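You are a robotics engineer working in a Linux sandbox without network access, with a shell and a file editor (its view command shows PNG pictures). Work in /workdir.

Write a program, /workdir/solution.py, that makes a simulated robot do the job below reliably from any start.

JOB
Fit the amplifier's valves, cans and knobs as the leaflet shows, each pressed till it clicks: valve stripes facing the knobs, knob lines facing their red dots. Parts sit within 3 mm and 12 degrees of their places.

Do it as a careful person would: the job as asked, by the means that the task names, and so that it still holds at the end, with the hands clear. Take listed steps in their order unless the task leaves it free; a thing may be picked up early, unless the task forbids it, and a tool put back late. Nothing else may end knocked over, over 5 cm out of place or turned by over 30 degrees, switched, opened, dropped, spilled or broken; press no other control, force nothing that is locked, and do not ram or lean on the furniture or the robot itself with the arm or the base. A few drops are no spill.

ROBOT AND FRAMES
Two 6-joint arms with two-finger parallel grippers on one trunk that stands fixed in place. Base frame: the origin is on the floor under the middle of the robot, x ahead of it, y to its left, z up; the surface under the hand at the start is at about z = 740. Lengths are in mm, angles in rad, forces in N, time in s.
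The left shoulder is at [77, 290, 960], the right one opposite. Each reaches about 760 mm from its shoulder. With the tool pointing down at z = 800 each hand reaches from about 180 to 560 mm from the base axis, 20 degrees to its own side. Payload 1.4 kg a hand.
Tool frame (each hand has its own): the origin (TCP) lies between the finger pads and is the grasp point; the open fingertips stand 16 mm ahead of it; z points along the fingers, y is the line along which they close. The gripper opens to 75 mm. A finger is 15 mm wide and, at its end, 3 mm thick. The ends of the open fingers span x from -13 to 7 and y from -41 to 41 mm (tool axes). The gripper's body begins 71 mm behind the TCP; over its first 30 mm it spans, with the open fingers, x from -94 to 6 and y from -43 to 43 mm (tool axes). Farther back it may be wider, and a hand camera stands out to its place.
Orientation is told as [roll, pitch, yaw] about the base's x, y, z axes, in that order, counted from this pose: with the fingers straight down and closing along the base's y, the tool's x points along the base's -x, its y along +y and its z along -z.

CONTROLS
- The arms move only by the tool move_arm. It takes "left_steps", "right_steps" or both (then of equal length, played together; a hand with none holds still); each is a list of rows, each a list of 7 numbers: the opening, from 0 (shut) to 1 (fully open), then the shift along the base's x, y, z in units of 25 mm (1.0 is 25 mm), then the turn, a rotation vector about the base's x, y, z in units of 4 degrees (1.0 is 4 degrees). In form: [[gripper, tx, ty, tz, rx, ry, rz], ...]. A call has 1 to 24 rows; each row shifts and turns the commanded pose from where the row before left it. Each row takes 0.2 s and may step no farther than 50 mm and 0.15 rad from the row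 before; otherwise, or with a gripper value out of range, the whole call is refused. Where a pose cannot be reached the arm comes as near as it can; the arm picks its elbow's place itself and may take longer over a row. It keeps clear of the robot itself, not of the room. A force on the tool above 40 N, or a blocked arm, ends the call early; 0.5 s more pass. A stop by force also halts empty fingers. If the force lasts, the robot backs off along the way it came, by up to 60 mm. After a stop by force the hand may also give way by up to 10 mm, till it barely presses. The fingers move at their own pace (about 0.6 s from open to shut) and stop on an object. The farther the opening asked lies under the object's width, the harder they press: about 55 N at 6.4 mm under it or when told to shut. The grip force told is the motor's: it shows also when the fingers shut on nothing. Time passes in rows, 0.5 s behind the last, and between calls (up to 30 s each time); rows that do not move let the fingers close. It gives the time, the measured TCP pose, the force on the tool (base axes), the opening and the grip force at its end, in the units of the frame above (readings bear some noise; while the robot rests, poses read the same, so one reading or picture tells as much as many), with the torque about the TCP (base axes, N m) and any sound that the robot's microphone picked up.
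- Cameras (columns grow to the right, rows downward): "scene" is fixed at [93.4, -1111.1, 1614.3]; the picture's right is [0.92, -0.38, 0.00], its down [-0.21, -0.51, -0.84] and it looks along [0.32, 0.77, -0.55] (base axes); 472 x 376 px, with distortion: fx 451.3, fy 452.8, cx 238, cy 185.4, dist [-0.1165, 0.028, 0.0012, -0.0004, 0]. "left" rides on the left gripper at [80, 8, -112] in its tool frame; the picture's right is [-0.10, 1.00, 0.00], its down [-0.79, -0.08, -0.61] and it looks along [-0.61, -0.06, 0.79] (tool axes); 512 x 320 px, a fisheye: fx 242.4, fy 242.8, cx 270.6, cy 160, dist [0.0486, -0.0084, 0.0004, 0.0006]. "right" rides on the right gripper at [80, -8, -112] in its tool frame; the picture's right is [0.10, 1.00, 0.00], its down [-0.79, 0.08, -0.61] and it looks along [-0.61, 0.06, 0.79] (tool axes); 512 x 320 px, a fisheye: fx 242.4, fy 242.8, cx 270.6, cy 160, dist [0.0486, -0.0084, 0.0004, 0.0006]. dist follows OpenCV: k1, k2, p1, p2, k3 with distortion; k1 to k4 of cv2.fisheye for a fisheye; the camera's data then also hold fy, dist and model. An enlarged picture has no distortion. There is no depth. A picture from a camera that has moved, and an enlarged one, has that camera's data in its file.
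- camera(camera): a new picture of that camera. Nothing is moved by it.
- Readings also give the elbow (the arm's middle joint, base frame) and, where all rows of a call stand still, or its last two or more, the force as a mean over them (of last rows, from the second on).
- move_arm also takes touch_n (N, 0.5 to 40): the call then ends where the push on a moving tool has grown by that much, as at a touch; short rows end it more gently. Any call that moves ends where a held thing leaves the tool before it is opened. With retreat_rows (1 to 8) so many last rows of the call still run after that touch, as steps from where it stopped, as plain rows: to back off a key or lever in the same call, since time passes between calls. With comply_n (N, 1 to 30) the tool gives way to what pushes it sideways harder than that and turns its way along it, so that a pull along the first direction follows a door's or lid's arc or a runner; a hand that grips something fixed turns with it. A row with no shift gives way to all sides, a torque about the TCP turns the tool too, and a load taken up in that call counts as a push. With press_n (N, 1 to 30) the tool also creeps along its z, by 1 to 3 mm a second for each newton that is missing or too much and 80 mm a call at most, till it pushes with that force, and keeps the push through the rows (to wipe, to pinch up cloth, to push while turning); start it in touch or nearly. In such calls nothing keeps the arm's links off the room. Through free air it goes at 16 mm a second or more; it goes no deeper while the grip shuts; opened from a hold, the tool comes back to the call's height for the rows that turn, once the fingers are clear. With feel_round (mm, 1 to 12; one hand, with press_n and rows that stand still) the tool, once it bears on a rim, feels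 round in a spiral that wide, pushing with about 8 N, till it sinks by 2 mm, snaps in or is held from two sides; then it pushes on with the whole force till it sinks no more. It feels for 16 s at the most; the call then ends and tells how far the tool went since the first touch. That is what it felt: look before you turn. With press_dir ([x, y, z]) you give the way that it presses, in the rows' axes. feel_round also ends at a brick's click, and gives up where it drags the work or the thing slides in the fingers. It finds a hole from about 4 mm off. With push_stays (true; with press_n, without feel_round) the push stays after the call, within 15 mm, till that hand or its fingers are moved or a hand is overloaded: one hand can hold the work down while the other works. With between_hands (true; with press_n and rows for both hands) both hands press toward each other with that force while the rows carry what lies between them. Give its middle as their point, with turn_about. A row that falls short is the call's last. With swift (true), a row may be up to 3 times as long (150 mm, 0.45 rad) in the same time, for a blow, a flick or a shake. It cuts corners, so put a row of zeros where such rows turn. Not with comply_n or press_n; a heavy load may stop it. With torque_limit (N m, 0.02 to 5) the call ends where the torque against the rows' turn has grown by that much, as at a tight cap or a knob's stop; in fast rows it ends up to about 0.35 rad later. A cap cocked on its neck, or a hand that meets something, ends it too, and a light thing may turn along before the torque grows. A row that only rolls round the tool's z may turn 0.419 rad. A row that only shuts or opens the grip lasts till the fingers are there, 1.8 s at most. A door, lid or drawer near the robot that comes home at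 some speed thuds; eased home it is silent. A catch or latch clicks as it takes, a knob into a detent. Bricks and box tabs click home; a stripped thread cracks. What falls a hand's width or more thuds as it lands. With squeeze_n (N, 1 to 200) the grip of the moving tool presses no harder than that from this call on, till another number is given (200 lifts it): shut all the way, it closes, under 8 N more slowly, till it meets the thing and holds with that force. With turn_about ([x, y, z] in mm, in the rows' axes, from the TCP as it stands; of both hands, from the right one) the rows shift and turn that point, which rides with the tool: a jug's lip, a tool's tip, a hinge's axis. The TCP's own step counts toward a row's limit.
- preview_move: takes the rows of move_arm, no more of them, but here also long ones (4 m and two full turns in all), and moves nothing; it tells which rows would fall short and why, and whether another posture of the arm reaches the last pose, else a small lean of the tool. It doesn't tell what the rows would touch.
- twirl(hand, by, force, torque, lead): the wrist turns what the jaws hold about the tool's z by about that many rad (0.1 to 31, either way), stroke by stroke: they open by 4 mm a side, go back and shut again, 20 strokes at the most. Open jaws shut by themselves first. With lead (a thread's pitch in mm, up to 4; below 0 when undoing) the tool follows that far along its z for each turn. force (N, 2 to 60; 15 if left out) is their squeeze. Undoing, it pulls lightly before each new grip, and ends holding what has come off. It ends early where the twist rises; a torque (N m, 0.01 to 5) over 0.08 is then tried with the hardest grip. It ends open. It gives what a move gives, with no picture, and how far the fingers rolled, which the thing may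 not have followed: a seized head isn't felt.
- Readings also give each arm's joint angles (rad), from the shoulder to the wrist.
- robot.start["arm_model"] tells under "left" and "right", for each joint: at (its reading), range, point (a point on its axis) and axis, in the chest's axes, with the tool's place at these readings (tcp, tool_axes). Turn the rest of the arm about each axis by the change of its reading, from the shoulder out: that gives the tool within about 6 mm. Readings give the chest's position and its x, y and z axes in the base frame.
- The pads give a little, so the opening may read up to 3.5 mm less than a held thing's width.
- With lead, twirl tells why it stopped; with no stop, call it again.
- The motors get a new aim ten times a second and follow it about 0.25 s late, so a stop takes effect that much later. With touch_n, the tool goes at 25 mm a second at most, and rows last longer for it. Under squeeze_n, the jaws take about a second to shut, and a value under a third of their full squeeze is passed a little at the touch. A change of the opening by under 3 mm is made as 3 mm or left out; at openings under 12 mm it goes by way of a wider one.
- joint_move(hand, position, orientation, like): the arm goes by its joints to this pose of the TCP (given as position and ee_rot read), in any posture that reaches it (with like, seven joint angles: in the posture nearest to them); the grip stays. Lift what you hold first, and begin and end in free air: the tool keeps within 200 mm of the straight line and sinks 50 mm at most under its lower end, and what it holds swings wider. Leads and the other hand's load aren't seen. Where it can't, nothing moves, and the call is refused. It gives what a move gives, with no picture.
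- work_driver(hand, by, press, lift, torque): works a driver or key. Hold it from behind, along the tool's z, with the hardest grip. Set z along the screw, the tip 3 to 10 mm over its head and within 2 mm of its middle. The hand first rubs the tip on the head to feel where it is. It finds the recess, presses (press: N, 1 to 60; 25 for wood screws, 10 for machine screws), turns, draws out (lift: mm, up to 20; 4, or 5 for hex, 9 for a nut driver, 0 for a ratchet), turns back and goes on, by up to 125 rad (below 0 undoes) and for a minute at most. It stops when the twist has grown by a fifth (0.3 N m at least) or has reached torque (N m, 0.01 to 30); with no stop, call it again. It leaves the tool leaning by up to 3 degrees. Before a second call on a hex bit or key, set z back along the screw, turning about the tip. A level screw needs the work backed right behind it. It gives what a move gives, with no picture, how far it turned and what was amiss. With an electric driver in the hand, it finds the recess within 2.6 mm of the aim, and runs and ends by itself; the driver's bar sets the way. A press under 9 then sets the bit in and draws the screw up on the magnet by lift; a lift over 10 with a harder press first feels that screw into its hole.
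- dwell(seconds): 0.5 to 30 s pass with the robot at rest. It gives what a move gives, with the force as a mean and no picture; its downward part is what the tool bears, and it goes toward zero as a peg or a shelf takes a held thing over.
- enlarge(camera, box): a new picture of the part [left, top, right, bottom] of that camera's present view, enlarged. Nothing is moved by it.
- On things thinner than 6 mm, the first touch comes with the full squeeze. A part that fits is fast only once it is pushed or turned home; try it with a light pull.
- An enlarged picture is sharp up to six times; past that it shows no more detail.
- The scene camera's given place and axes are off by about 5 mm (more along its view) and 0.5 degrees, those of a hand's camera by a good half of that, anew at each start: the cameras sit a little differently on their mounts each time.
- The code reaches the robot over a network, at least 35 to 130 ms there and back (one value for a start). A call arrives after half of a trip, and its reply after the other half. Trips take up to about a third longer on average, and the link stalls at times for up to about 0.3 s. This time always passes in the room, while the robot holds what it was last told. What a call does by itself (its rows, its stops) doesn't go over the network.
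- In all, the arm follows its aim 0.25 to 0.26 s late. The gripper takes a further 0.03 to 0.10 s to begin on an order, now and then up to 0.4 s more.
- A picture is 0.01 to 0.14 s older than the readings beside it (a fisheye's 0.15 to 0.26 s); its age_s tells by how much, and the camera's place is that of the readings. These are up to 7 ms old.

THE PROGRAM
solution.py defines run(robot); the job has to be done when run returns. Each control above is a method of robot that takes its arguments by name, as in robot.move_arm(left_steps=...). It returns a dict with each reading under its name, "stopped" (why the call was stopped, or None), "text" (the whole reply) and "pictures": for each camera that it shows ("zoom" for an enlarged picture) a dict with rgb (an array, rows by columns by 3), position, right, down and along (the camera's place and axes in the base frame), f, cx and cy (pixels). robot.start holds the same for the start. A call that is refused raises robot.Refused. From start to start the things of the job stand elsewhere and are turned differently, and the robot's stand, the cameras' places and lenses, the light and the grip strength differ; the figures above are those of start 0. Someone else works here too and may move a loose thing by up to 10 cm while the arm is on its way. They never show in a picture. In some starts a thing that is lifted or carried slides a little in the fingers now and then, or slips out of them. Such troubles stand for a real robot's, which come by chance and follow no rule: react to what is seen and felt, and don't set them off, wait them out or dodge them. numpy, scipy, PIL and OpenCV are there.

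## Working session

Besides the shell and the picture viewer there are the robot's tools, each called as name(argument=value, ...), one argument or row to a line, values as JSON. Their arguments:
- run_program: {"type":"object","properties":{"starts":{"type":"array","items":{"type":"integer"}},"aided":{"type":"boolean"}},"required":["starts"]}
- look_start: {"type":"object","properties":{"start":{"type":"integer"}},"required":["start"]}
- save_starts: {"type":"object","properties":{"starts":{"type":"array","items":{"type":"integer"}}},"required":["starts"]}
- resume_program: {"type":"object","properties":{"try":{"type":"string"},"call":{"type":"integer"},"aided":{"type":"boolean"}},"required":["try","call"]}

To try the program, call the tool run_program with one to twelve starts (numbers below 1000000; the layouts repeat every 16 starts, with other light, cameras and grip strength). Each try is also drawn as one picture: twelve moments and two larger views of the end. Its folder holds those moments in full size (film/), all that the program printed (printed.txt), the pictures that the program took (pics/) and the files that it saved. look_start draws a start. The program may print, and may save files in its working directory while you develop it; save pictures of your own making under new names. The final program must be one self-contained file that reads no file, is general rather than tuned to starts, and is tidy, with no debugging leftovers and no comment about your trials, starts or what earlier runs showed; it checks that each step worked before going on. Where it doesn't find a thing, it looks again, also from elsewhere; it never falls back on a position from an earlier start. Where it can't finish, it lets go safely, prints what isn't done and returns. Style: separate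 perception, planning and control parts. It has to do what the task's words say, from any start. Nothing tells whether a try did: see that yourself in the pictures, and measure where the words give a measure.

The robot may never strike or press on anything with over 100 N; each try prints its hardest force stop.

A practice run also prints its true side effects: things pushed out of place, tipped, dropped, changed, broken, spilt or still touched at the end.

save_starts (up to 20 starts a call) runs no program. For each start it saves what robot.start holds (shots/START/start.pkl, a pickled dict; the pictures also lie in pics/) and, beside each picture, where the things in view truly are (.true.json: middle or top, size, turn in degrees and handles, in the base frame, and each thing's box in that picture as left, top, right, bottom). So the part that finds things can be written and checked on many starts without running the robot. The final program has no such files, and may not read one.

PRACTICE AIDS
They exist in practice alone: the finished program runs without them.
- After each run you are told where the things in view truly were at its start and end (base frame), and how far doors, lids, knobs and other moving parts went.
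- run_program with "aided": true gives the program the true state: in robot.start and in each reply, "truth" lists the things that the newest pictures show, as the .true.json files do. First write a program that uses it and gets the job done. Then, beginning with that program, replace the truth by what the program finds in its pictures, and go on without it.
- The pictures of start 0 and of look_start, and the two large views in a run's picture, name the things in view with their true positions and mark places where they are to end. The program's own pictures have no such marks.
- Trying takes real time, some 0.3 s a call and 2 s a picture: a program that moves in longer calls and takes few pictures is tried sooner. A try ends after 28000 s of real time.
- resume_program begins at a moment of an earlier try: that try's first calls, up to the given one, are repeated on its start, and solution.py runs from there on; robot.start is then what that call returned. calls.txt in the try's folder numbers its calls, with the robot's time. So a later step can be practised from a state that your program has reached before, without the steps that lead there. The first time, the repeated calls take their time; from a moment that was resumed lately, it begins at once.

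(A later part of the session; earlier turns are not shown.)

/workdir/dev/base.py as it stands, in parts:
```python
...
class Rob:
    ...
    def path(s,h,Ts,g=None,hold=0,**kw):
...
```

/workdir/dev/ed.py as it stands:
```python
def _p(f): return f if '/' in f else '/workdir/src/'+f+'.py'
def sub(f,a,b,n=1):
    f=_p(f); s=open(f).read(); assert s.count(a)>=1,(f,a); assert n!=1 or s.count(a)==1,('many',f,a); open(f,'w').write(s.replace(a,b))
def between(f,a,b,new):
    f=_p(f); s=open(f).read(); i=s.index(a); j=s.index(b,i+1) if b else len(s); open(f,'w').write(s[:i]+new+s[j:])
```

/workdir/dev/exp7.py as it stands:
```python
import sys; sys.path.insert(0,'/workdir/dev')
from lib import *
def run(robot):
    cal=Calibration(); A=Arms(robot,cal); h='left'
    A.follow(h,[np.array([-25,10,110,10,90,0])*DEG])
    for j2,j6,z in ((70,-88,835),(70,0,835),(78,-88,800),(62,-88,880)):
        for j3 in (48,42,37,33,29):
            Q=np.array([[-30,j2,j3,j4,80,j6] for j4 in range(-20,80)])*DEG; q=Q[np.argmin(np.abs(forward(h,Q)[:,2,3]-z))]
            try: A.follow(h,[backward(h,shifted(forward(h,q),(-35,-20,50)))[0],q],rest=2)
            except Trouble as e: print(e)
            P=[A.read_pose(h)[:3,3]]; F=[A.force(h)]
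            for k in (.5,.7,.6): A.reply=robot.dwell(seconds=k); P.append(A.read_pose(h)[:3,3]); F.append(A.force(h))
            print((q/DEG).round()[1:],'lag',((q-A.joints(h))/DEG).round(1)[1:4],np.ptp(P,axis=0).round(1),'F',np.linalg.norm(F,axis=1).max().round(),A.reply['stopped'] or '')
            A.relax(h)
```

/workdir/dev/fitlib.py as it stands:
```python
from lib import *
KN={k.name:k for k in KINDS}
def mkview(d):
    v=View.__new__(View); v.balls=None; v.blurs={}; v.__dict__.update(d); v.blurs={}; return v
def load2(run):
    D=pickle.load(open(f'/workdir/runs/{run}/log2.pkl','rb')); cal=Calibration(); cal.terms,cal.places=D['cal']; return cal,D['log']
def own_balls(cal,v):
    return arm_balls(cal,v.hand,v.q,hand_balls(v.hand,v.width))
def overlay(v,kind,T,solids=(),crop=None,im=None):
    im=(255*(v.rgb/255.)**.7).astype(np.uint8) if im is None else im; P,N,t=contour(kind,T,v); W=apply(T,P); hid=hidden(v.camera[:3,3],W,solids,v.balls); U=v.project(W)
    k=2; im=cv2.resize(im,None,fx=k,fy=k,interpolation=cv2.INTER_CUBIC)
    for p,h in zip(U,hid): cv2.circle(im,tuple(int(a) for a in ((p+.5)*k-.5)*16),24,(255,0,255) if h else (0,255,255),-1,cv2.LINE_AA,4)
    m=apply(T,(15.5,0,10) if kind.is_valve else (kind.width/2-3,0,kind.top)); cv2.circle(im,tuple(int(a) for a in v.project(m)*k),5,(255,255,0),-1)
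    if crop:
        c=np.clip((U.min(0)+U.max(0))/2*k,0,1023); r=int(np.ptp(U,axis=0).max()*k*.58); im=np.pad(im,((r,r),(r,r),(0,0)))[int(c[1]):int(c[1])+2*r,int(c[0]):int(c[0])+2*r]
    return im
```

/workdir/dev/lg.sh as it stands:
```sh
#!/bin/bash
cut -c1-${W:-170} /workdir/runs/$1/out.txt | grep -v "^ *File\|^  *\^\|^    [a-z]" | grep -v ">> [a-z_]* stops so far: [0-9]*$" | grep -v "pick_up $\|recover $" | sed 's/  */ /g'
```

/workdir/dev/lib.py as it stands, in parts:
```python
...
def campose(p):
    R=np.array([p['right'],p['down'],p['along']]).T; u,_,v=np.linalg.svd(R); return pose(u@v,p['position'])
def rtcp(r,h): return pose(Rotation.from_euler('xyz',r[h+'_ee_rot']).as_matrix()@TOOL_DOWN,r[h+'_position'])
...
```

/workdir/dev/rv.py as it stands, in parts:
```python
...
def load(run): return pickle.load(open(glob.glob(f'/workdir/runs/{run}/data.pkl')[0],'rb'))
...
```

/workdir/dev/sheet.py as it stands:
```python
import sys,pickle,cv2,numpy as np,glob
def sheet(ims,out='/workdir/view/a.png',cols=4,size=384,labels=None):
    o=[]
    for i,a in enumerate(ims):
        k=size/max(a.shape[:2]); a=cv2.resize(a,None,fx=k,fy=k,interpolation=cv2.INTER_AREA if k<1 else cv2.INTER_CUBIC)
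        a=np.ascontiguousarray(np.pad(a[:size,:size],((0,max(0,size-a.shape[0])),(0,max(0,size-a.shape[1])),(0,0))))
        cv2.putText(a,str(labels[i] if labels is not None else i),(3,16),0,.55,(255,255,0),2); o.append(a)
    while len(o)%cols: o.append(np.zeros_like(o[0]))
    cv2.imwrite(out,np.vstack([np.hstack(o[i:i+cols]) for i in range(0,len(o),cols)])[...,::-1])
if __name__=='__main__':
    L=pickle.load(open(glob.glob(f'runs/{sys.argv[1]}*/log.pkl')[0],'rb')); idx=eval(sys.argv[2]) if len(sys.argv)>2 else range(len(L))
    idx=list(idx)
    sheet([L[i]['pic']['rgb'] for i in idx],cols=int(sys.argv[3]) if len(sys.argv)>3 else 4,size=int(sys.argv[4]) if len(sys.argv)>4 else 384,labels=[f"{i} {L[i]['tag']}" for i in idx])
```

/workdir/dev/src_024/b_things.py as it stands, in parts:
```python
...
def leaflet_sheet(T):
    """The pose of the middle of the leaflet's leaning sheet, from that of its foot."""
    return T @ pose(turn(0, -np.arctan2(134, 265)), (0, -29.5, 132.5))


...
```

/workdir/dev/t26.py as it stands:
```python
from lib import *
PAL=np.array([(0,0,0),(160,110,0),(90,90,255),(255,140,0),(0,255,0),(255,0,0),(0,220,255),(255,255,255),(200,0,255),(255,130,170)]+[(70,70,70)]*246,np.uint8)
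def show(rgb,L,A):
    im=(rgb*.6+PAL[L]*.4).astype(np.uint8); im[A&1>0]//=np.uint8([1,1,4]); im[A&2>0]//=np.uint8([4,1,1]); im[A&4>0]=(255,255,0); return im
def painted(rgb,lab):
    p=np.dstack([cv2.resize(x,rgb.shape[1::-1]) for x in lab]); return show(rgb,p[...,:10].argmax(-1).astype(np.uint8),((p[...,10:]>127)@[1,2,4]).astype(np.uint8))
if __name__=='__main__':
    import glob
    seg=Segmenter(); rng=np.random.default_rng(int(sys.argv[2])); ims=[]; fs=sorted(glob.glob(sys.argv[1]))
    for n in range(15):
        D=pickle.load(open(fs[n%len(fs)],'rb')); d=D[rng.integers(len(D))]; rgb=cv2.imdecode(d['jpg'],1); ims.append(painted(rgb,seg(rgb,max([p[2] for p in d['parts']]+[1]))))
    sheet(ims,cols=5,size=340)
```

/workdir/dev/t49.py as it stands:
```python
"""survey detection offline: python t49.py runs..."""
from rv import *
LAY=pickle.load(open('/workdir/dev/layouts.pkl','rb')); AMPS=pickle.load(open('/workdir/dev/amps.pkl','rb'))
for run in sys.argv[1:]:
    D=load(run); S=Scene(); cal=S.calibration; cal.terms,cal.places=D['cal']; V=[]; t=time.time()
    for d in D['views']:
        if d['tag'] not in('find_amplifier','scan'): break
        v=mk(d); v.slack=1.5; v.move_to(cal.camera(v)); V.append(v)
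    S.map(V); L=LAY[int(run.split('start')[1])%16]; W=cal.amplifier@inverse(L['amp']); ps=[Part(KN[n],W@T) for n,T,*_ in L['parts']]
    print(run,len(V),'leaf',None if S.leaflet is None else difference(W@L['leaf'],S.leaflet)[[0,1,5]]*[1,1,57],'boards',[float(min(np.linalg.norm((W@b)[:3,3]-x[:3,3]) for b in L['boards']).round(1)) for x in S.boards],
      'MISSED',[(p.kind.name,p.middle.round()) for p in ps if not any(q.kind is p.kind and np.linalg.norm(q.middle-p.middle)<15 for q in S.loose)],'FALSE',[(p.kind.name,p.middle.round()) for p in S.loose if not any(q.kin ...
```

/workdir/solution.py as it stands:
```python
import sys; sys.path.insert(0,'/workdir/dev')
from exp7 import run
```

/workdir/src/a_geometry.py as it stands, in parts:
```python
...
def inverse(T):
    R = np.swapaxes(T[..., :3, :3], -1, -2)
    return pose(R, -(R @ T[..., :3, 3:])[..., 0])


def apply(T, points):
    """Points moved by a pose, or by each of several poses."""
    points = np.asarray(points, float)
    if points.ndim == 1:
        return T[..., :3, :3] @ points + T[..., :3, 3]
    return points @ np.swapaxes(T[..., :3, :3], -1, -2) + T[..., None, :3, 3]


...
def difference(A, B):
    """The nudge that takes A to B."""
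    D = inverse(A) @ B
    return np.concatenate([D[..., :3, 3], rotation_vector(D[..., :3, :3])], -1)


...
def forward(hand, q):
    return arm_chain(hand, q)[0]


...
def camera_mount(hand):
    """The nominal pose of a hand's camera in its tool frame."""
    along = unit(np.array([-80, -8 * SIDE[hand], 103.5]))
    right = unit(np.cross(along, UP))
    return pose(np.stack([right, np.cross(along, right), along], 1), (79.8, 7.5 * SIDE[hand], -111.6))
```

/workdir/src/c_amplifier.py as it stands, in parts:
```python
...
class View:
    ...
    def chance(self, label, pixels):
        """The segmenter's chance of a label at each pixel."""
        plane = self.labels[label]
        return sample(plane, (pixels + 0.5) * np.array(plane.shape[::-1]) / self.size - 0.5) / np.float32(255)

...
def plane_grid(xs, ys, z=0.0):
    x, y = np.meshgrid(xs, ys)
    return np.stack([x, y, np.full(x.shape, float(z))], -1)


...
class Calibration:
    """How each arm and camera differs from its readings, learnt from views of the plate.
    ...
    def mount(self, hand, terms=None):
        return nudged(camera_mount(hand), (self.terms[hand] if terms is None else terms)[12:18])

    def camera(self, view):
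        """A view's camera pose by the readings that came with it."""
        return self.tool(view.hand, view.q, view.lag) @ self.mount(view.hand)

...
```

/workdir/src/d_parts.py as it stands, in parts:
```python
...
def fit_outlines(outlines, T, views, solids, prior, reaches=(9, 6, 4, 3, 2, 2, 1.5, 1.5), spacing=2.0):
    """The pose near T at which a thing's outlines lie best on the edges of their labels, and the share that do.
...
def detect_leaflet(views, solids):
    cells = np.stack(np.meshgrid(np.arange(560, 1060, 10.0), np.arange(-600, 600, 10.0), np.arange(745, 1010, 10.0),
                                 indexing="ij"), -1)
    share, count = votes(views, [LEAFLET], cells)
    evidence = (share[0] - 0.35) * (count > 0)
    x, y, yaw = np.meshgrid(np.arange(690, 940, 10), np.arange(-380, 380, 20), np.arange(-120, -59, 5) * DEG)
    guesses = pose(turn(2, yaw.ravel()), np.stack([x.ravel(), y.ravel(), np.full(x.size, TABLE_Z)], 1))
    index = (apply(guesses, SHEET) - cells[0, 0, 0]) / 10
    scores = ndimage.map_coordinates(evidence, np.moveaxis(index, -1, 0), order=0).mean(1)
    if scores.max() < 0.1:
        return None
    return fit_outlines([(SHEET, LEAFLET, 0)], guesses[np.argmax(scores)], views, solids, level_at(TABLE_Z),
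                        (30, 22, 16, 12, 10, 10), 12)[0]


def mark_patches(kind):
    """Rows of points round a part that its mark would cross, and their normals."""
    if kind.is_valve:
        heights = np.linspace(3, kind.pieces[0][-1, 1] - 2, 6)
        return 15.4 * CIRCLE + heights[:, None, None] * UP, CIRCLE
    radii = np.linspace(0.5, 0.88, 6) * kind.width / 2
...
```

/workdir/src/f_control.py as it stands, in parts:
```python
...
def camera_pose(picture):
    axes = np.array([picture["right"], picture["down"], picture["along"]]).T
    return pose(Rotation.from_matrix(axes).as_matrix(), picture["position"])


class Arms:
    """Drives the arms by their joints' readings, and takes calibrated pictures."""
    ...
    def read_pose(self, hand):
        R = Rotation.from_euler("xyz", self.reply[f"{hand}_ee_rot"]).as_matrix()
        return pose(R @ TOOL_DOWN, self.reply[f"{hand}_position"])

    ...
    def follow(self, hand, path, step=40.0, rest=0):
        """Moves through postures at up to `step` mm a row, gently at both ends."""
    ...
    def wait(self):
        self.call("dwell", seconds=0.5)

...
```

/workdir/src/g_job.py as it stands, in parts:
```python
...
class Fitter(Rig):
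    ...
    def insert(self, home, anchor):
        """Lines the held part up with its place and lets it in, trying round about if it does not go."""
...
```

View /workdir/view/a.png

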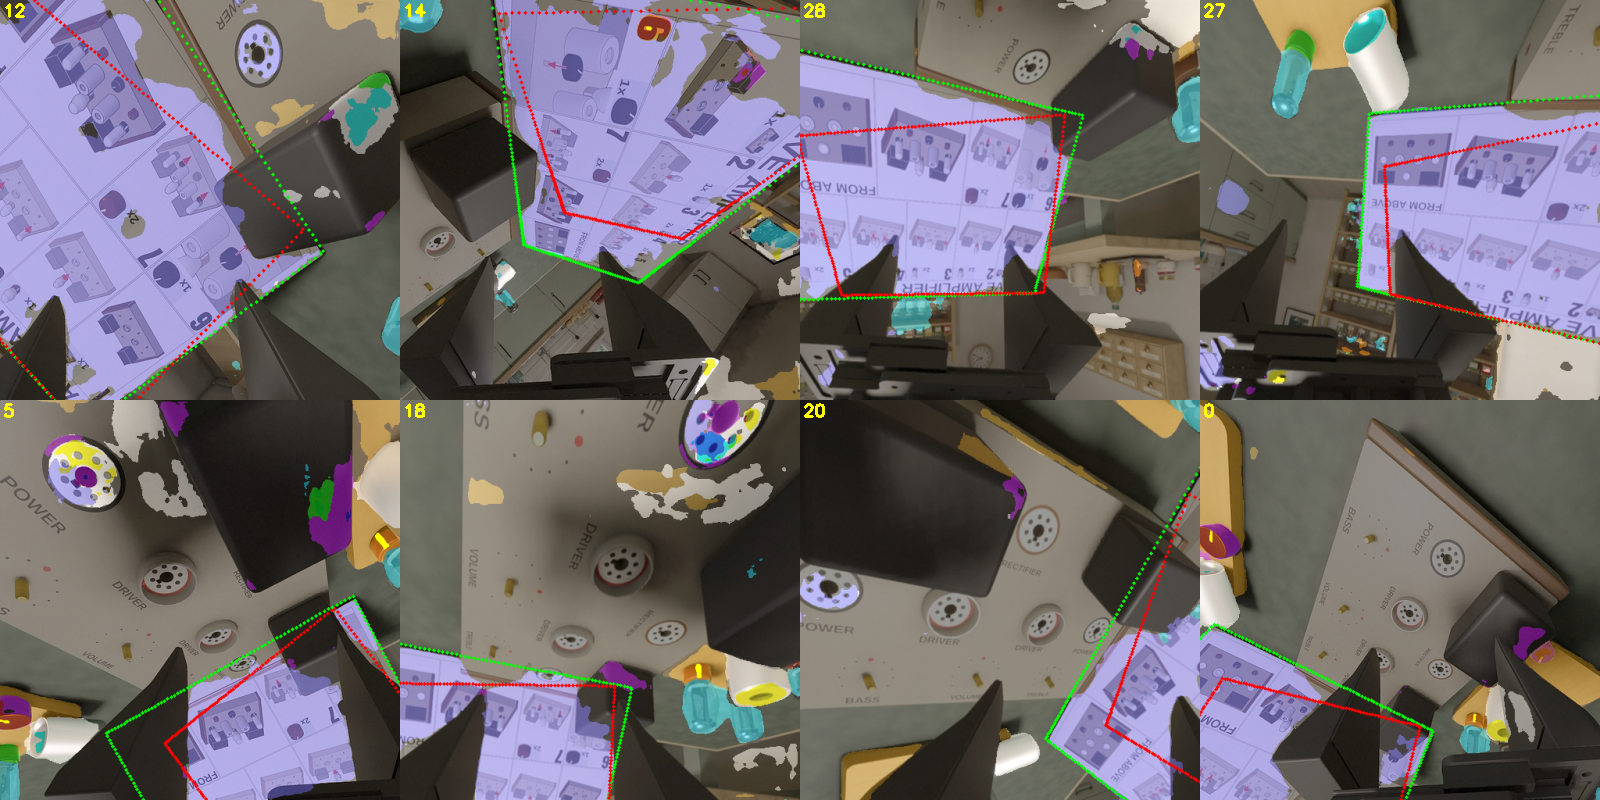

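```bash
cd /workdir && python - <<'E'
import sys; sys.path.insert(0,'dev')
from ed import *
sub('d_parts','''    if scores.max() < 0.1:
        return None
    return fit_outlines([(SHEET, LEAFLET, 0)], guesses[np.argmax(scores)], views''','''    if scores.max() < 0.1:
        return None
    guesses, scores = guesses[scores > scores.max() / 2], scores[scores > scores.max() / 2]
    sheets, hits = inverse(leaflet_sheet(guesses)), []
    for view in views:
        pixels = plane_grid(*(np.arange(20, size, 40) for size in view.size))[..., :2].reshape(-1, 2)
        eyes = apply(sheets, view.camera[:3, 3])[:, None]
        rays = view.rays(pixels[view.chance(LEAFLET, pixels) > 0.8]) @ np.swapaxes(sheets[:, :3, :3], 1, 2)
        hits.append(np.all(np.abs(eyes - rays * eyes[..., 1:2] / rays[..., 1:2]) < (210, 1, 149), -1))
    best = guesses[np.argmax(scores + np.hstack(hits).mean(1))]
    return fit_outlines([(SHEET, LEAFLET, 0)], best, views''')
E
cat dev/net.py dev/pack.py; cd dev && (python t49.py 024_start0 024_start2 > /tmp/a.txt & python t49.py 024_start5 024_start11; wait; cat /tmp/a.txt); du -sh ../train; ls ../train | wc -l
```

```text
import os; os.environ['OMP_NUM_THREADS']=os.environ['OPENBLAS_NUM_THREADS']='1'
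import numpy as np, cv2, pickle, glob, sys, time
from scipy.linalg.blas import sgemm
cv2.setNumThreads(1); F=np.float32
# (kernel, in, out)
SH=[(3,12,24),(3,24,24),(1,96,32),(3,32,32),(1,128,32),(3,32,32),(1,128,32),(3,32,32),(3,32,32),(3,32,32),(3,32,24),(3,24,24),(1,24,13)]
def init(rng):
    P=[]
    for i,(k,c,o) in enumerate(SH): P+=[(rng.normal(size=(k*k*c,o))*np.sqrt(1/(k*k*c))*(.2 if i==12 else 1)).astype(F),np.zeros(o,F),np.ones(o,F)]
    P[-2][:]=[2,0,0]+[-2]*7+[-3,-3,-5]; return P
def fold(x): *B,H,W,C=x.shape; return x.reshape(-1,H//2,2,W//2,2,C).transpose(0,1,3,2,4,5).reshape(*B,H//2,W//2,4*C)
def unfold(x): B,H,W,C=x.shape; return x.reshape(B,H,W,2,2,C//4).transpose(0,1,3,2,4,5).reshape(B,2*H,2*W,C//4)
def up(x): return np.array([cv2.resize(a,None,fx=2,fy=2,interpolation=cv2.INTER_LINEAR) for a in x])
def upT(g): return np.array([cv2.sepFilter2D(a,-1,F([.25,.75,.75,.25]),F([.25,.75,.75,.25]),anchor=(1,1),borderType=cv2.BORDER_REPLICATE)[::2,::2] for a in g])
def padflat(x):
    H,W,C=x.shape; p=np.zeros((H+3,W+2,C),F); p[1:H+1,1:W+1]=x; return p.reshape(-1,C)
def conv3(p,H,W,w):
    n=H*(W+2); o=None
    for t in range(9):
        s=(t//3)*(W+2)+t%3; o=sgemm(1.,w[t].T,p[s:s+n].T) if o is None else sgemm(1.,w[t].T,p[s:s+n].T,1.,o,overwrite_c=1)
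    return o.T.reshape(H,W+2,-1)[:,:W]
def csum(x): x=x.reshape(-1,x.shape[-1]*x.shape[-2]); return np.ones(len(x),F)@x
def cmean(x): return csum(x).reshape(x.shape[-2:]).sum(0)/F(x.size//x.shape[-1])
def cdot(a,b): s=a.shape; return np.einsum('ij,ij->j',a.reshape(-1,s[-1]*s[-2]),b.reshape(-1,s[-1]*s[-2])).reshape(s[-2:]).sum(0)/F(a.size//s[-1])
def row(v,x): return np.ascontiguousarray(np.broadcast_to(v.astype(F),x.shape[-2:]))
def fwd(P,x,tape):
    def L(i,x):
        k,c,o=SH[i]; B,H,W,_=x.shape; w,beta,gam=P[3*i:3*i+3]
        if k==3: p=[padflat(a) for a in x]; z=np.array([conv3(a,H,W,w.reshape(9,c,o)) for a in p])
        else: p=x.reshape(-1,c); z=(p@w).reshape(B,H,W,o)
        if i==12: tape[i]=(p,); return z+beta
        m=cmean(z); z-=row(m,z); v=cdot(z,z); s=1/np.sqrt(v+F(1e-4)); y=z*row(s*gam,z); y+=row(beta,z); np.maximum(y,0,out=y); tape[i]=(p,z,y,s,m,v); return y
    a=L(0,fold(x)); a=a+L(1,a); b=L(2,fold(a)); b=b+L(3,b); c=L(4,fold(b)); c=c+L(5,c); d=L(6,fold(c)); d=d+L(7,d); d=d+L(8,d)
    c=c+up(d); c=c+L(9,c); b=L(10,b+up(c)); a=a+up(b); a=a+L(11,a); return L(12,a)
def bwd(P,tape,g):
    G=[p*0 for p in P]
    def B(i,g,need=True):
        k,c,o=SH[i]; p=tape[i][0]; Bn,H,W,_=g.shape; w,beta,gam=P[3*i:3*i+3]; n=F(Bn*H*W)
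        if i==12: G[3*i+1]=cmean(g)*n
        else:
            _,z,y,s,_,_=tape[i]; g=g*(y>0); m=cmean(g); d=cdot(g,z)*s; G[3*i+1]=m*n; G[3*i+2]=d*n; g-=row(m,g); z*=row(d*s,g); g-=z; g*=row(s*gam,g)
        if k==1: g2=g.reshape(-1,o); G[3*i]=p.T@g2; return (g2@w.T).reshape(Bn,H,W,c)
        Gw=G[3*i].reshape(9,c,o); wT=np.ascontiguousarray(w.reshape(9,c,o)[::-1].transpose(0,2,1)); out=[]; n=H*(W+2)
        for a,pp in zip(g,p):
            q=padflat(a); g2=q[W+3:W+3+n]
            for t in range(9): s=(t//3)*(W+2)+t%3; Gw[t]+=pp[s:s+n].T@g2
            if need: out.append(conv3(q,H,W,wT))
        return np.array(out)
    a=B(12,g); a=a+B(11,a); b=B(10,upT(a)); c=upT(b); c=c+B(9,c); d=upT(c); d=d+B(8,d); d=d+B(7,d)
    c=c+unfold(B(6,d)); c=c+B(5,c); b=b+unfold(B(4,c)); b=b+B(3,b); a=a+unfold(B(2,b)); a=a+B(1,a); B(0,a,False); return G
def folded(P,S):
    Q=[]
    for i in range(13):
        w,b,g=P[3*i:3*i+3]
        if i<12: m,v=S[i][0],S[i][1]-S[i][0]**2; k=g/np.sqrt(v+1e-4); w,b=w*k,b-m*k
        Q+=[w.astype(F),b.astype(F)]
    return Q
MIX=F([[.4,3,1.5],[.4,-3,1.5],[.4,0,-3]])
def prep(rgb): return (np.log(rgb+F(12))-F(4.5))@MIX
def probs(y):
    e=np.exp(y[...,:10]-y[...,:10].max(-1,keepdims=True)); return np.concatenate([e/e.sum(-1,keepdims=True),1/(1+np.exp(-np.clip(y[...,10:],-30,30)))],-1)
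N=160; EYE=np.zeros((256,10),F); EYE[:10]=np.eye(10)
def crops(d,rng,n,at=None):
    rgb=cv2.imdecode(d['jpg'],1); lab=cv2.imdecode(d['lab'],1); out=[]
    for _ in range(n):
        if d['parts'] and rng.random()<.62:
            w=np.array([min(p[2],2.5)*(1.5 if p[3]>7 else 1) for p in d['parts']]); x,y,s,_=d['parts'][rng.choice(len(w),p=w/w.sum())]; c=np.array([x,y]); jit=40
        else: c=rng.uniform(40,472,2); s=d['scale']; jit=0
        if at is not None: c,s,jit=at[0],at[1],25
        k=min((rng.uniform(1.9,2.5) if rng.random()<.5 else np.exp(rng.uniform(np.log(.8),np.log(2.3))))/s,rng.uniform(.9,1.3)); k=max(k,.33); c=np.clip(c+rng.normal(size=2)*jit/k*.7,50/k,511-50/k)
        a=rng.uniform(0,6.283); R=np.array([[np.cos(a),-np.sin(a)],[np.sin(a),np.cos(a)]])@np.diag([rng.choice([-1,1]),1])/k; M=np.c_[R,c-R@[N/2-.5]*1 if False else c-R@np.full(2,N/2-.5)]
        src=cv2.GaussianBlur(rgb,(0,0),.4/k) if k<.75 else rgb
        im=cv2.warpAffine(src,M,(N,N),flags=cv2.INTER_LINEAR|cv2.WARP_INVERSE_MAP,borderMode=cv2.BORDER_REPLICATE).astype(F); l=cv2.warpAffine(lab,M,(N,N),flags=cv2.INTER_NEAREST|cv2.WARP_INVERSE_MAP,borderValue=(255,8,0))
        if rng.random()<.3: im=cv2.GaussianBlur(im,(0,0),rng.uniform(.4,1.1))
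        g=im.mean(-1,keepdims=True); im=np.maximum(g+(im-g)*F(np.exp(rng.normal()*.12)),0); im=110*(im/110)**F(np.exp(rng.normal()*.12))*np.exp(rng.normal()*.25+rng.normal(size=3)*[.05,.025,.06]).astype(F)
        if rng.random()<.3: im*=np.exp(cv2.resize(rng.normal(size=(4,4)).astype(F),(N,N),interpolation=cv2.INTER_CUBIC)*.2)[...,None]
        if rng.random()<.4: im+=cv2.GaussianBlur(rng.standard_normal((N,N,3),F),(0,0),rng.uniform(.3,1))*rng.uniform(0,7)
        out.append((np.clip(im,0,255).astype(np.uint8),l,d,(c,s)))
    return out
def loss(y,l):
    L,A=l[...,0],l[...,1]; half=lambda m:cv2.resize(m,(N//2,N//2),interpolation=cv2.INTER_AREA)
    f=fold(L[...,None]); t=(EYE[f[...,0]]+EYE[f[...,1]]+EYE[f[...,2]]+EYE[f[...,3]])*F(.25); ok=half((L!=255).astype(F))>.99
    part=t[...,3:].sum(-1); w=ok*(F(.8)+F(1.2)*(cv2.dilate(part,np.ones((7,7),np.uint8))>0)+F(2)*(cv2.dilate(t[...,8:].sum(-1),np.ones((5,5),np.uint8))>0)).astype(F)
    ta=half(np.stack([A&1,A>>1&1,A>>2&1],-1).astype(F)); wa=np.stack([w,w,w*(half((A>>3&1).astype(F))==0)*F(3)],-1); p=probs(y)
    g=np.concatenate([(p[...,:10]-t)*w[...,None],(p[...,10:]-ta)*wa],-1)/F(N*N/4)
    return g,np.array([-(w*(t*np.log(p[...,:10]+1e-7)).sum(-1)).mean(),*(wa*(p[...,10:]-ta)**2).mean((0,1))])
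def ortho(G):
    X=G/(np.linalg.norm(G)+1e-9)
    for _ in range(5): A=X.T@X; X=3.4445*X+X@(-4.775*A+2.0315*A@A)
    return X
def worker(pipe,seed):
    rng=np.random.default_rng(seed); buf=[]; hard=[]; run=1.
    while True:
        while len(buf)<200:
            if len(hard)>50 and rng.random()<.5: d,at=hard.pop(rng.integers(len(hard))); buf+=crops(d,rng,1,at)
            else: buf+=crops(D[rng.integers(len(D))],rng,3)
        C=[buf.pop(rng.integers(len(buf))) for _ in range(8)]; P=pipe.recv(); tape={}; y=fwd(P,np.array([prep(c[0]) for c in C]),tape); g,ls=zip(*[loss(a,c[1]) for a,c in zip(y,C)])
        for c,l in zip(C,ls):
            run*=1.002 if l[0]>run else .9995
            if l[0]>run and len(hard)<400: hard.append(c[2:])
        S=[np.array([tape[i][4],tape[i][5]+tape[i][4]**2]) for i in range(12)]; pipe.send((bwd(P,tape,np.array(g,F)),np.mean(ls,0),S))
if __name__=='__main__':
    import multiprocessing as mp
    out,steps,lr=sys.argv[1],int(sys.argv[2]),float(sys.argv[3]); rng=np.random.default_rng(int(time.time())); P=pickle.load(open(sys.argv[4]+'.raw','rb')) if len(sys.argv)>4 else init(rng)
    D=[d for f in sorted(glob.glob('/workdir/train/*.pkl')) for d in pickle.load(open(f,'rb'))]; print(len(D),sum(p.size for p in P),flush=True); pipes=[]
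    for k in range(2): a,b=mp.Pipe(); mp.Process(target=worker,args=(b,rng.integers(1e9)),daemon=True).start(); pipes.append(a)
    M=[p*0 for p in P]; V=[p*0 for p in P]; acc=0; t0=time.time(); S=None
    for it in range(1,steps+1):
        for a in pipes: a.send(P)
        R=[a.recv() for a in pipes]; G=[a+b for a,b in zip(R[0][0],R[1][0])]; acc=acc+(R[0][1]+R[1][1])/2; s=[(a+b)/2 for a,b in zip(R[0][2],R[1][2])]; S=s if S is None else [.985*a+.015*b for a,b in zip(S,s)]
        r=lr*max(min(it/100,1,(1-(it+150)/steps)/.75),0); nrm=np.sqrt(sum((g*g).sum() for g in G)); run=nrm if it==1 else .98*run+.02*min(nrm,2*run); k=min(1,1.3*run/nrm)
        for i,(p,g,m,v) in enumerate(zip(P,G,M,V)):
            g=g*F(k); m*=.92; m+=.08*g
            if p.ndim==2 and i<36: p*=1-r*.03; p-=r*ortho(.92*m+.08*g)
            else: v*=.99; v+=.01*g*g; p-=r*.3*m/(np.sqrt(v/(1-.99**it))+1e-8)
        if it%500==0: print(it,round(time.time()-t0),(acc/500).round(4),flush=True); acc=0; pickle.dump(P,open(out+'.raw','wb')); pickle.dump(folded(P,S),open(out,'wb'))
import pickle,sys,lzma,base64,numpy as np
P=pickle.load(open(sys.argv[1],'rb')); lv=int(sys.argv[2]) if len(sys.argv)>2 else 6; raw=b''
for i,(w,b) in enumerate(zip(P[::2],P[1::2])):
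    step=np.maximum(np.sqrt((w**2).mean(0))/(lv*(4 if i in (0,12) else 1)),np.abs(w).max(0)/120).astype('<f2')+np.float16(1e-6)
    raw+=step.astype('<f2').tobytes()+b.astype('<f2').tobytes()+np.round(w/step.astype(float)).astype(np.int8).tobytes()
s=base64.b85encode(lzma.compress(raw,filters=[dict(id=lzma.FILTER_LZMA2,lc=0,lp=0,pb=0,preset=9)])).decode()
open('/workdir/src/z_weights.py','w').write('# '+'='*86+'\n# The segmenter\'s weights\n# '+'='*86+'\n\nWEIGHTS = """\n'+'\n'.join(s[i:i+120] for i in range(0,len(s),120))+'\n"""\n'); print(len(s))
024_start5 31 leaf [2.66 4.75 0.16] boards [3.0, 1.9] MISSED [('driver valve', array([ 554., -409.,  755.])), ('tone knob', array([454., 288., 767.]))] FALSE [] 24
024_start11 29 leaf [2.43 6.88 0.04] boards [2.0, 1.5] MISSED [] FALSE [] 23
024_start0 32 leaf [-3.44  7.97  0.17] boards [2.8, 1.2] MISSED [('tone knob', array([448., 174., 767.]))] FALSE [] 27
024_start2 30 leaf [ 3.5   7.6  -0.61] boards [3.0, 1.0] MISSED [] FALSE [] 24
205M	../train
20
```

```bash
cd /workdir && cat > /tmp/m.py <<'E'
import resource,sys,runpy
sys.argv=sys.argv[1:]; sys.path.insert(0,'/workdir/dev'); runpy.run_path(sys.argv[0],run_name='__main__'); print('peak MB',resource.getrusage(0).ru_maxrss/1e3)
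E
(cd dev; python /tmp/m.py t49.py 024_start0) & python /tmp/m.py dev/t24.py "[0,7]"; wait; free -m; cat /sys/fs/cgroup/memory.max /sys/fs/cgroup/memory.peak 2>/dev/null
```

```text
0 18s
7 8s re85:linfW14.5e22>H6.1>F2.0 sc89:NOPICK vo0:r6.5>F2.7 to180:l0.7>H11.3>H7.0>F2.0
peak MB 214.28
024_start0 32 leaf [-3.44  7.97  0.17] boards [2.8, 1.2] MISSED [('tone knob', array([448., 174., 767.]))] FALSE [] 26
peak MB 301.516
               total        used        free      shared  buff/cache   available
Mem:            3984         364        3297          13         558        3620
Swap:              0           0           0
```

```bash
cd /workdir && sed -i 's/cap=60/cap=330/' solution.py && grep -c "cap=330" solution.py
```

```text
1
```

run_program(
  starts=[75,69],
  aided=true,
)

```text
start 75: the program ran to its end; ended at 335 s after 248 calls; force stops 0; side effects: none; picture: runs/028_start75/film.png
truly, at the start (base frame, mm): valve amplifier middle [510.0, 17.0, 796.0], turned -4.0 degrees; rectifier valve middle [595.0, 186.0, 793.0], turned -55.0 degrees; power valve middle [595.0, 254.0, 794.0], turned -110.0 degrees; power valve middle [592.0, -308.0, 794.0], turned -40.0 degrees; driver valve middle [525.0, 254.0, 781.0], turned -75.0 degrees; driver valve middle [483.0, -396.0, 755.0], turned -3.0 degrees; screening can middle [525.0, 186.0, 792.0], turned -90.0 degrees; screening can middle [608.0, -219.0, 780.0], turned -84.0 degrees; tone knob middle [435.0, 169.0, 767.0], turned -70.0 degrees; volume knob middle [537.0, -217.0, 767.0], turned 83.0 degrees; tone knob middle [423.0, -321.0, 767.0], turned -23.0 degrees; knob board middle [522.0, -274.0, 749.0], turned -90.0 degrees
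truly, at the end (base frame, mm): valve amplifier middle [510.0, 17.0, 796.0], turned -4.0 degrees; rectifier valve middle [595.0, 186.0, 793.0], turned -55.0 degrees; power valve middle [595.0, 254.0, 794.0], turned -110.0 degrees; power valve middle [592.0, -308.0, 794.0], turned -40.0 degrees; driver valve middle [525.0, 254.0, 781.0], turned -75.0 degrees; driver valve middle [483.0, -396.0, 755.0], turned -3.0 degrees; screening can middle [525.0, 186.0, 792.0], turned -90.0 degrees; screening can middle [608.0, -219.0, 780.0], turned -84.0 degrees; tone knob middle [435.0, 169.0, 767.0], turned -70.0 degrees; volume knob middle [537.0, -217.0, 767.0], turned 83.0 degrees; tone knob middle [423.0, -321.0, 767.0], turned -23.0 degrees; amplifier leaflet middle [801.0, -48.0, 873.0], turned -88.0 degrees; knob board middle [522.0, -274.0, 749.0], turned -90.0 degrees; valve board middle [525.0, 220.0, 749.0], turned -90.0 degrees
Leaving out a view: the right arm: a row fell short.
CAP 0

start 69: the program ran to its end; ended at 351 s after 229 calls; force stops 0; side effects: none; picture: runs/028_start69/film.png
truly, at the start (base frame, mm): valve amplifier middle [496.0, 12.0, 796.0], turned 173.0 degrees; rectifier valve middle [564.0, 186.0, 793.0], turned -73.0 degrees; power valve middle [585.0, 250.0, 794.0], turned -128.0 degrees; power valve middle [356.0, -257.0, 755.0], turned -89.0 degrees; driver valve middle [519.0, 272.0, 781.0], turned -93.0 degrees; driver valve middle [545.0, -404.0, 755.0], turned -178.0 degrees; screening can middle [427.0, 227.0, 780.0], turned -103.0 degrees; screening can middle [525.0, -246.0, 792.0], turned -90.0 degrees; tone knob middle [445.0, 287.0, 767.0], turned -69.0 degrees; volume knob middle [582.0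, -255.0, 767.0], turned -96.0 degrees; tone knob middle [471.0, -402.0, 749.0], turned -96.0 degrees; valve board middle [508.0, 240.0, 749.0], turned -108.0 degrees; knob board middle [525.0, -280.0, 749.0], turned -90.0 degrees
truly, at the end (base frame, mm): valve amplifier middle [496.0, 12.0, 796.0], turned 173.0 degrees; rectifier valve middle [564.0, 186.0, 793.0], turned -73.0 degrees; power valve middle [585.0, 250.0, 794.0], turned -128.0 degrees; power valve middle [356.0, -257.0, 755.0], turned -89.0 degrees; driver valve middle [519.0, 272.0, 781.0], turned -93.0 degrees; driver valve middle [545.0, -404.0, 755.0], turned -178.0 degrees; screening can middle [427.0, 227.0, 780.0], turned -103.0 degrees; screening can middle [525.0, -246.0, 792.0], turned -90.0 degrees; tone knob middle [445.0, 287.0, 767.0], turned -69.0 degrees; volume knob middle [582.0, -255.0, 767.0], turned -96.0 degrees; tone knob middle [471.0, -402.0, 749.0], turned -96.0 degrees; valve board middle [508.0, 240.0, 749.0], turned -108.0 degrees; knob board middle [525.0, -280.0, 749.0], turned -90.0 degrees; amplifier leaflet middle [800.0, -138.0, 873.0], turned -94.0 degrees
CAP 0
```

```bash
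cd /workdir && dev/lg.sh 028_start75 | head -40 | cut -c1-220; dev/lg.sh 028_start69 | head -30; awk '{print $1,$4,$9}' /tmp/mem.log | tr '\n' ';' | cut -c1-900; sed -n 1,60p runs/028_start75/calls.txt | awk '{printf "%s %s; ",$2,substr($4,1,4)}'
```

```text
 0 #0 survey 
 10 #10 retook 8 [13. 32. 95. 24. 48. 66.]
 18 #19 retook 8 [ 43. 44. 59. 54. 113. 106.]
 31 #29 retook 8 [ 25. 44. 66. 51. 67. -112.]
 45 #40 retook 8 [ 18. 54. 48. 82. 65. 112.]
 59 #51 retook 8 [ 20. 48. 51. 77. 53. -51.]
 68 #60 retook 8 [-18. 42. 72. 80. 100. -54.]
 78 #70 retook 8 [-10. 41. 70. 52. 117. 91.]
 87 #80 retook 8 [ 17. 41. 66. 69. 112. 44.]
 96 #89 retook 8 [-4. 33. 89. 28. 73. 95.]
 104 #98 retook 8 [29. 41. 71. 16. 97. 69.]
 114 #107 retook 8 [ 7. 4. 119. 60. 78. -53.]
 129 #120 retook 8 [-29. 41. 71. 49. 76. 111.]
 137 #129 retook 8 [-3. 35. 73. 47. 90. 82.]
 148 #139 retook 8 [ 46. 61. 48. 31. 134. -71.]
 155 #148 retook 8 [ 52. 53. 73. -4. 142. -97.]
 179 #163 retook 8 [ 29. 34. 80. 35. 81. -49.]
 196 #176 retook 8 [ 36. 53. 44. 61. 79. -96.]
 203 #182 retook 5 [23. 47. 66. 46. 49. -4.]
 225 #197 retook 8 [ -30. 47. 79. -3. 61. -103.]
 232 #201 >> move_arm right hand out of reach, approached as far as the arm can: row 18 (row 18: the arm would meet the robot's body; short by 18.0 mm and 0.0 rad)
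 253 #211 mark was off 14 tone knob
 253 #211 leaf err [ 4.9 4.2 -0.5] boards [2.8, 2.0]
 253 #211 MISSED driver valve [522. 259.5 788. ]
 290 #224 retook 8 [ 20. 55. 59. 8. 79. -82.]
 309 #237 retook 8 [ 17. 55. 53. 30. 79. -96.]
 322 #244 retook 3 [ 17. 51. 67. 12. 79. -101.]
 335 #248 cpu 38 views 38
 0 #0 survey 
 10 #10 retook 8 [30. 26. 88. 53. 88. 88.]
 22 #20 retook 8 [ 30. 28. 94. 29. 67. -104.]
 31 #29 retook 8 [ 29. 35. 80. 49. 72. -42.]
 41 #38 retook 8 [ 37. 54. 47. 72. 114. 99.]
 56 #49 retook 8 [ 50. 57. 47. 68. 117. -112.]
 64 #58 retook 8 [ 16. 38. 73. 51. 56. -104.]
 74 #67 retook 8 [ -0. 35. 92. 59. 127. -98.]
 82 #76 retook 8 [ -28. 53. 55. 29. 61. -110.]
 98 #89 retook 8 [ 7. 37. 74. 52. 104. 88.]
 106 #98 retook 8 [24. 34. 83. 16. 93. 66.]
 115 #107 retook 8 [-13. 18. 103. 68. 67. -88.]
 124 #116 retook 8 [ -26. 34. 89. 11. 60. -110.]
 133 #125 retook 8 [-47. 37. 78. 76. 50. -80.]
 146 #137 retook 8 [ 17. 28. 77. 43. 103. -44.]
 176 #155 retook 8 [ 48. 44. 64. 52. 125. 111.]
 189 #162 retook 3 [ 27. 44. 67. 49. 54. -109.]
 210 #172 retook 3 [ 13. 27. 92. 79. 89. 112.]
 235 #183 mark was off 11 rectifier valve
 235 #183 leaf err [ 2.1 6.9 -0.1] boards [2.5, 3.8]
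 235 #183 MISSED driver valve [ 551.7 -410. 754.8]
 235 #183 MISSED tone knob [454.5 287.3 767. ]
 235 #183 MISSED volume knob [ 589.4 -255.2 767. ]
 235 #183 MISSED tone knob [ 477.9 -401.8 749. ]
 235 #183 FALSE screening can [ 544.6 -308.9 776.7]
 274 #192 retook 3 [ 23. 57. 52. 26. 108. -109.]
 295 #203 retook 3 [ 23. 58. 45. 35. 118. -112.]
 311 #216 retook 8 [ 25. 52. 64. 18. 129. 104.]
 326 #228 retook 8 [-18. 29. 89. 42. 102. 39.]
 326 #228 mark was off 12 rectifier valve
20:50:47 391 1.07;20:51:02 372 0.83;20:51:17 372 0.64;20:51:32 372 0.50;20:51:47 372 0.39;20:52:02 511 0.30;20:52:17 507 0.37;20:52:32 515 0.29;20:52:47 540 0.22;20:53:02 541 0.17;20:53:17 544 0.13;20:53:32 544 0.10;20:53:47 542 0.08;20:54:02 549 0.13;20:54:17 567 0.10;20:54:32 547 0.08;20:54:47 562 0.06;20:55:02 562 0.05;20:55:17 555 0.04;20:55:32 614 0.03;20:55:47 582 0.02;20:56:02 592 0.02;20:56:17 591 0.17;20:56:32 610 0.13;20:56:47 621 0.17;20:57:02 597 0.13;20:57:17 628 0.10;20:57:32 644 0.30;20:57:47 648 0.38;20:58:02 649 0.52;20:58:17 617 0.40;20:58:32 611 0.31;20:58:47 613 0.24;20:59:02 667 0.19;20:59:17 662 0.15;20:59:32 654 0.19;20:59:47 503 0.37;21:00:02 503 0.29;21:00:17 343 0.22;21:00:32 340 0.17;21:00:47 330 0.13;
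1.8 move; 6.0 move; 6.1 enla; 7.1 dwel; 7.2 enla; 8.2 dwel; 8.3 enla; 9.3 dwel; 9.3 enla; 10.4 dwel; 14.1 move; 14.2 enla; 15.2 dwel; 15.3 enla; 16.3 dwel; 16.4 enla; 17.4 dwel; 17.5 enla; 18.5 dwel; 24.5 move; 26.7 move; 26.7 enla; 27.8 dwel; 27.8 enla; 28.9 dwel; 28.9 enla; 30.0 dwel; 30.0 enla; 31.1 dwel; 37.1 move; 40.2 move; 41.0 join; 41.0 enla; 42.1 dwel; 42.1 enla; 43.1 dwel; 43.2 enla; 44.2 dwel; 44.3 enla; 45.3 dwel; 51.0 move; 51.0 enla; 54.9 move; 54.9 enla; 55.9 dwel; 56.0 enla; 57.0 dwel; 57.1 enla; 58.1 dwel; 58.2 enla; 59.2 dwel; 63.3 move; 63.3 enla; 64.4 dwel; 64.4 enla; 65.5 dwel; 65.5 enla; 66.5 dwel; 66.6 enla; 67.6 dwel; 
```

```bash
cd /workdir/dev && cat > t51.py <<'E'
from rv import *
for run in ('024_start2','024_start5'):
  D=load(run); cal=Calibration(); cal.terms,cal.places=D['cal']
  for h in HANDS:
    X=np.array([difference(d['held'][3],d['camera']@inverse(cal.mount(h)))*[1,1,1,57,57,57] for d in D['views'][250:] if d['held'] and d['held'][0]==h==d['hand'] and not d['on_plate']])
    print(run,h,len(X),np.median(X,0),1.48*np.median(np.abs(X-np.median(X,0)),0))
E
python t51.py; python - <<'E'
import sys; sys.path.insert(0,'/workdir/dev')
from lib import *
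for f in sorted(__import__('glob').glob('/workdir/shots/*/start.pkl'))[:8]:
    s=pickle.load(open(f,'rb'))
    for h in HANDS:
        q=np.delete(s[h+'_joint angles'],2)
        print(f[15:18],h,difference(camera_mount(h),inverse(rtcp(s,h))@campose(s['pictures'][h]))*[1,1,1,57,57,57],difference(camera_mount(h),inverse(forward(h,q))@campose(s['pictures'][h]))*[1,1,1,57,57,57])
E
```

```text
024_start2 left 48 [ 0.05  0.38  0.25 -0.01 -0.05 -0.06] [0.51 0.37 0.25 0.06 0.04 0.05]
024_start2 right 34 [-0.42  0.06 -0.08  0.01 -0.06  0.01] [0.18 0.23 0.22 0.06 0.05 0.02]
024_start5 left 78 [-0.3  -0.19  0.27 -0.03  0.09 -0.03] [0.59 0.35 0.28 0.05 0.05 0.05]
024_start5 right 28 [-0.09 -0.02 -0.15  0.02  0.01 -0.07] [0.44 0.17 0.26 0.06 0.07 0.04]
0/s left [-0.53  0.3   0.22  0.08  0.1  -0.06] [-0.46  0.24  0.04  0.09  0.03 -0.12]
0/s right [-0.12 -0.13  0.1   0.14 -0.11  0.15] [ 0.06 -0.23  0.04  0.16 -0.06  0.12]
1/s left [-0.19  0.59  0.02  0.07  0.09 -0.03] [-0.11  0.54 -0.03  0.01  0.17 -0.1 ]
1/s right [ 0.05 -0.52  0.2   0.09  0.02  0.16] [ 0.1  -0.52  0.2   0.03 -0.01  0.14]
10/ left [-0.11  0.46  0.02  0.15  0.05 -0.12] [-0.4   0.39 -0.27  0.1   0.05 -0.12]
10/ right [-0.11 -0.28  0.01  0.18 -0.02  0.16] [-0.13 -0.19  0.04  0.17 -0.07  0.12]
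11/ left [ 1.09  0.25 -0.04  0.08  0.   -0.07] [ 1.06  0.3  -0.16  0.09 -0.01 -0.08]
11/ right [-0.39 -0.63 -0.33  0.16 -0.1   0.05] [-0.39 -0.62  0.02  0.14 -0.1   0.05]
12/ left [-0.35  0.02 -0.24  0.13  0.05 -0.12] [-0.63 -0.23 -0.49  0.15  0.08 -0.24]
12/ right [-0.16 -0.23  0.33  0.05 -0.02 -0.01] [ 0.07 -0.09  0.48  0.14 -0.06  0.03]
13/ left [ 1.01 -0.36 -0.16  0.16  0.11 -0.08] [ 1.34 -0.38 -0.64  0.13  0.08 -0.1 ]
13/ right [-0.35 -0.22  0.13  0.19 -0.09  0.12] [-0.32 -0.4   0.12  0.15 -0.06  0.14]
14/ left [-0.06 -0.44 -1.    0.04  0.16  0.07] [-0.   -0.4  -0.96  0.13  0.18  0.01]
14/ right [-0.48  0.06  0.3   0.05  0.04  0.18] [-0.58 -0.19  0.38  0.14  0.05  0.19]
15/ left [ 0.51  0.42 -0.25  0.18  0.2  -0.16] [ 0.71 -0.   -0.35  0.12  0.13 -0.21]
15/ right [-0.41 -0.65 -0.26  0.1  -0.02 -0.05] [-0.2  -0.68 -0.28  0.09  0.01  0.05]
```

```bash
cd /workdir && cat > dev/exp7.py <<'E'
import sys; sys.path.insert(0,'/workdir/dev')
from lib import *
def run(robot):
    cal=Calibration(); A=Arms(robot,cal); h='left'; K=np.array([1,1,1,57,57,57]); M=camera_mount(h)
    print('start',difference(M,A.mount[h])*K)
    for q in ([-10,10,110,20,90,0],[-20,25,90,24,48,66],[0,20,100,40,113,106],[-30,25,80,51,67,-112],[-30,10,100,0,120,-50]):
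        A.follow(h,[np.array(q)*DEG],rest=2)
        for k in range(2):
            r=robot.enlarge(camera=h,box=[150,140+40*k,390,148+40*k]); p=r['pictures']['zoom']
            print(difference(M,inverse(A.read_pose(h))@camera_pose(p))*K,difference(M,inverse(forward(h,np.delete(A.reply['left_joint angles'],2)))@camera_pose(p))*K,A.reply['left_ee_rot']); A.wait()
    print(list(r))
E
echo "import sys; sys.path.insert(0,'/workdir/dev')
from exp7 import run" > solution.py
```

```text
(no output)
```

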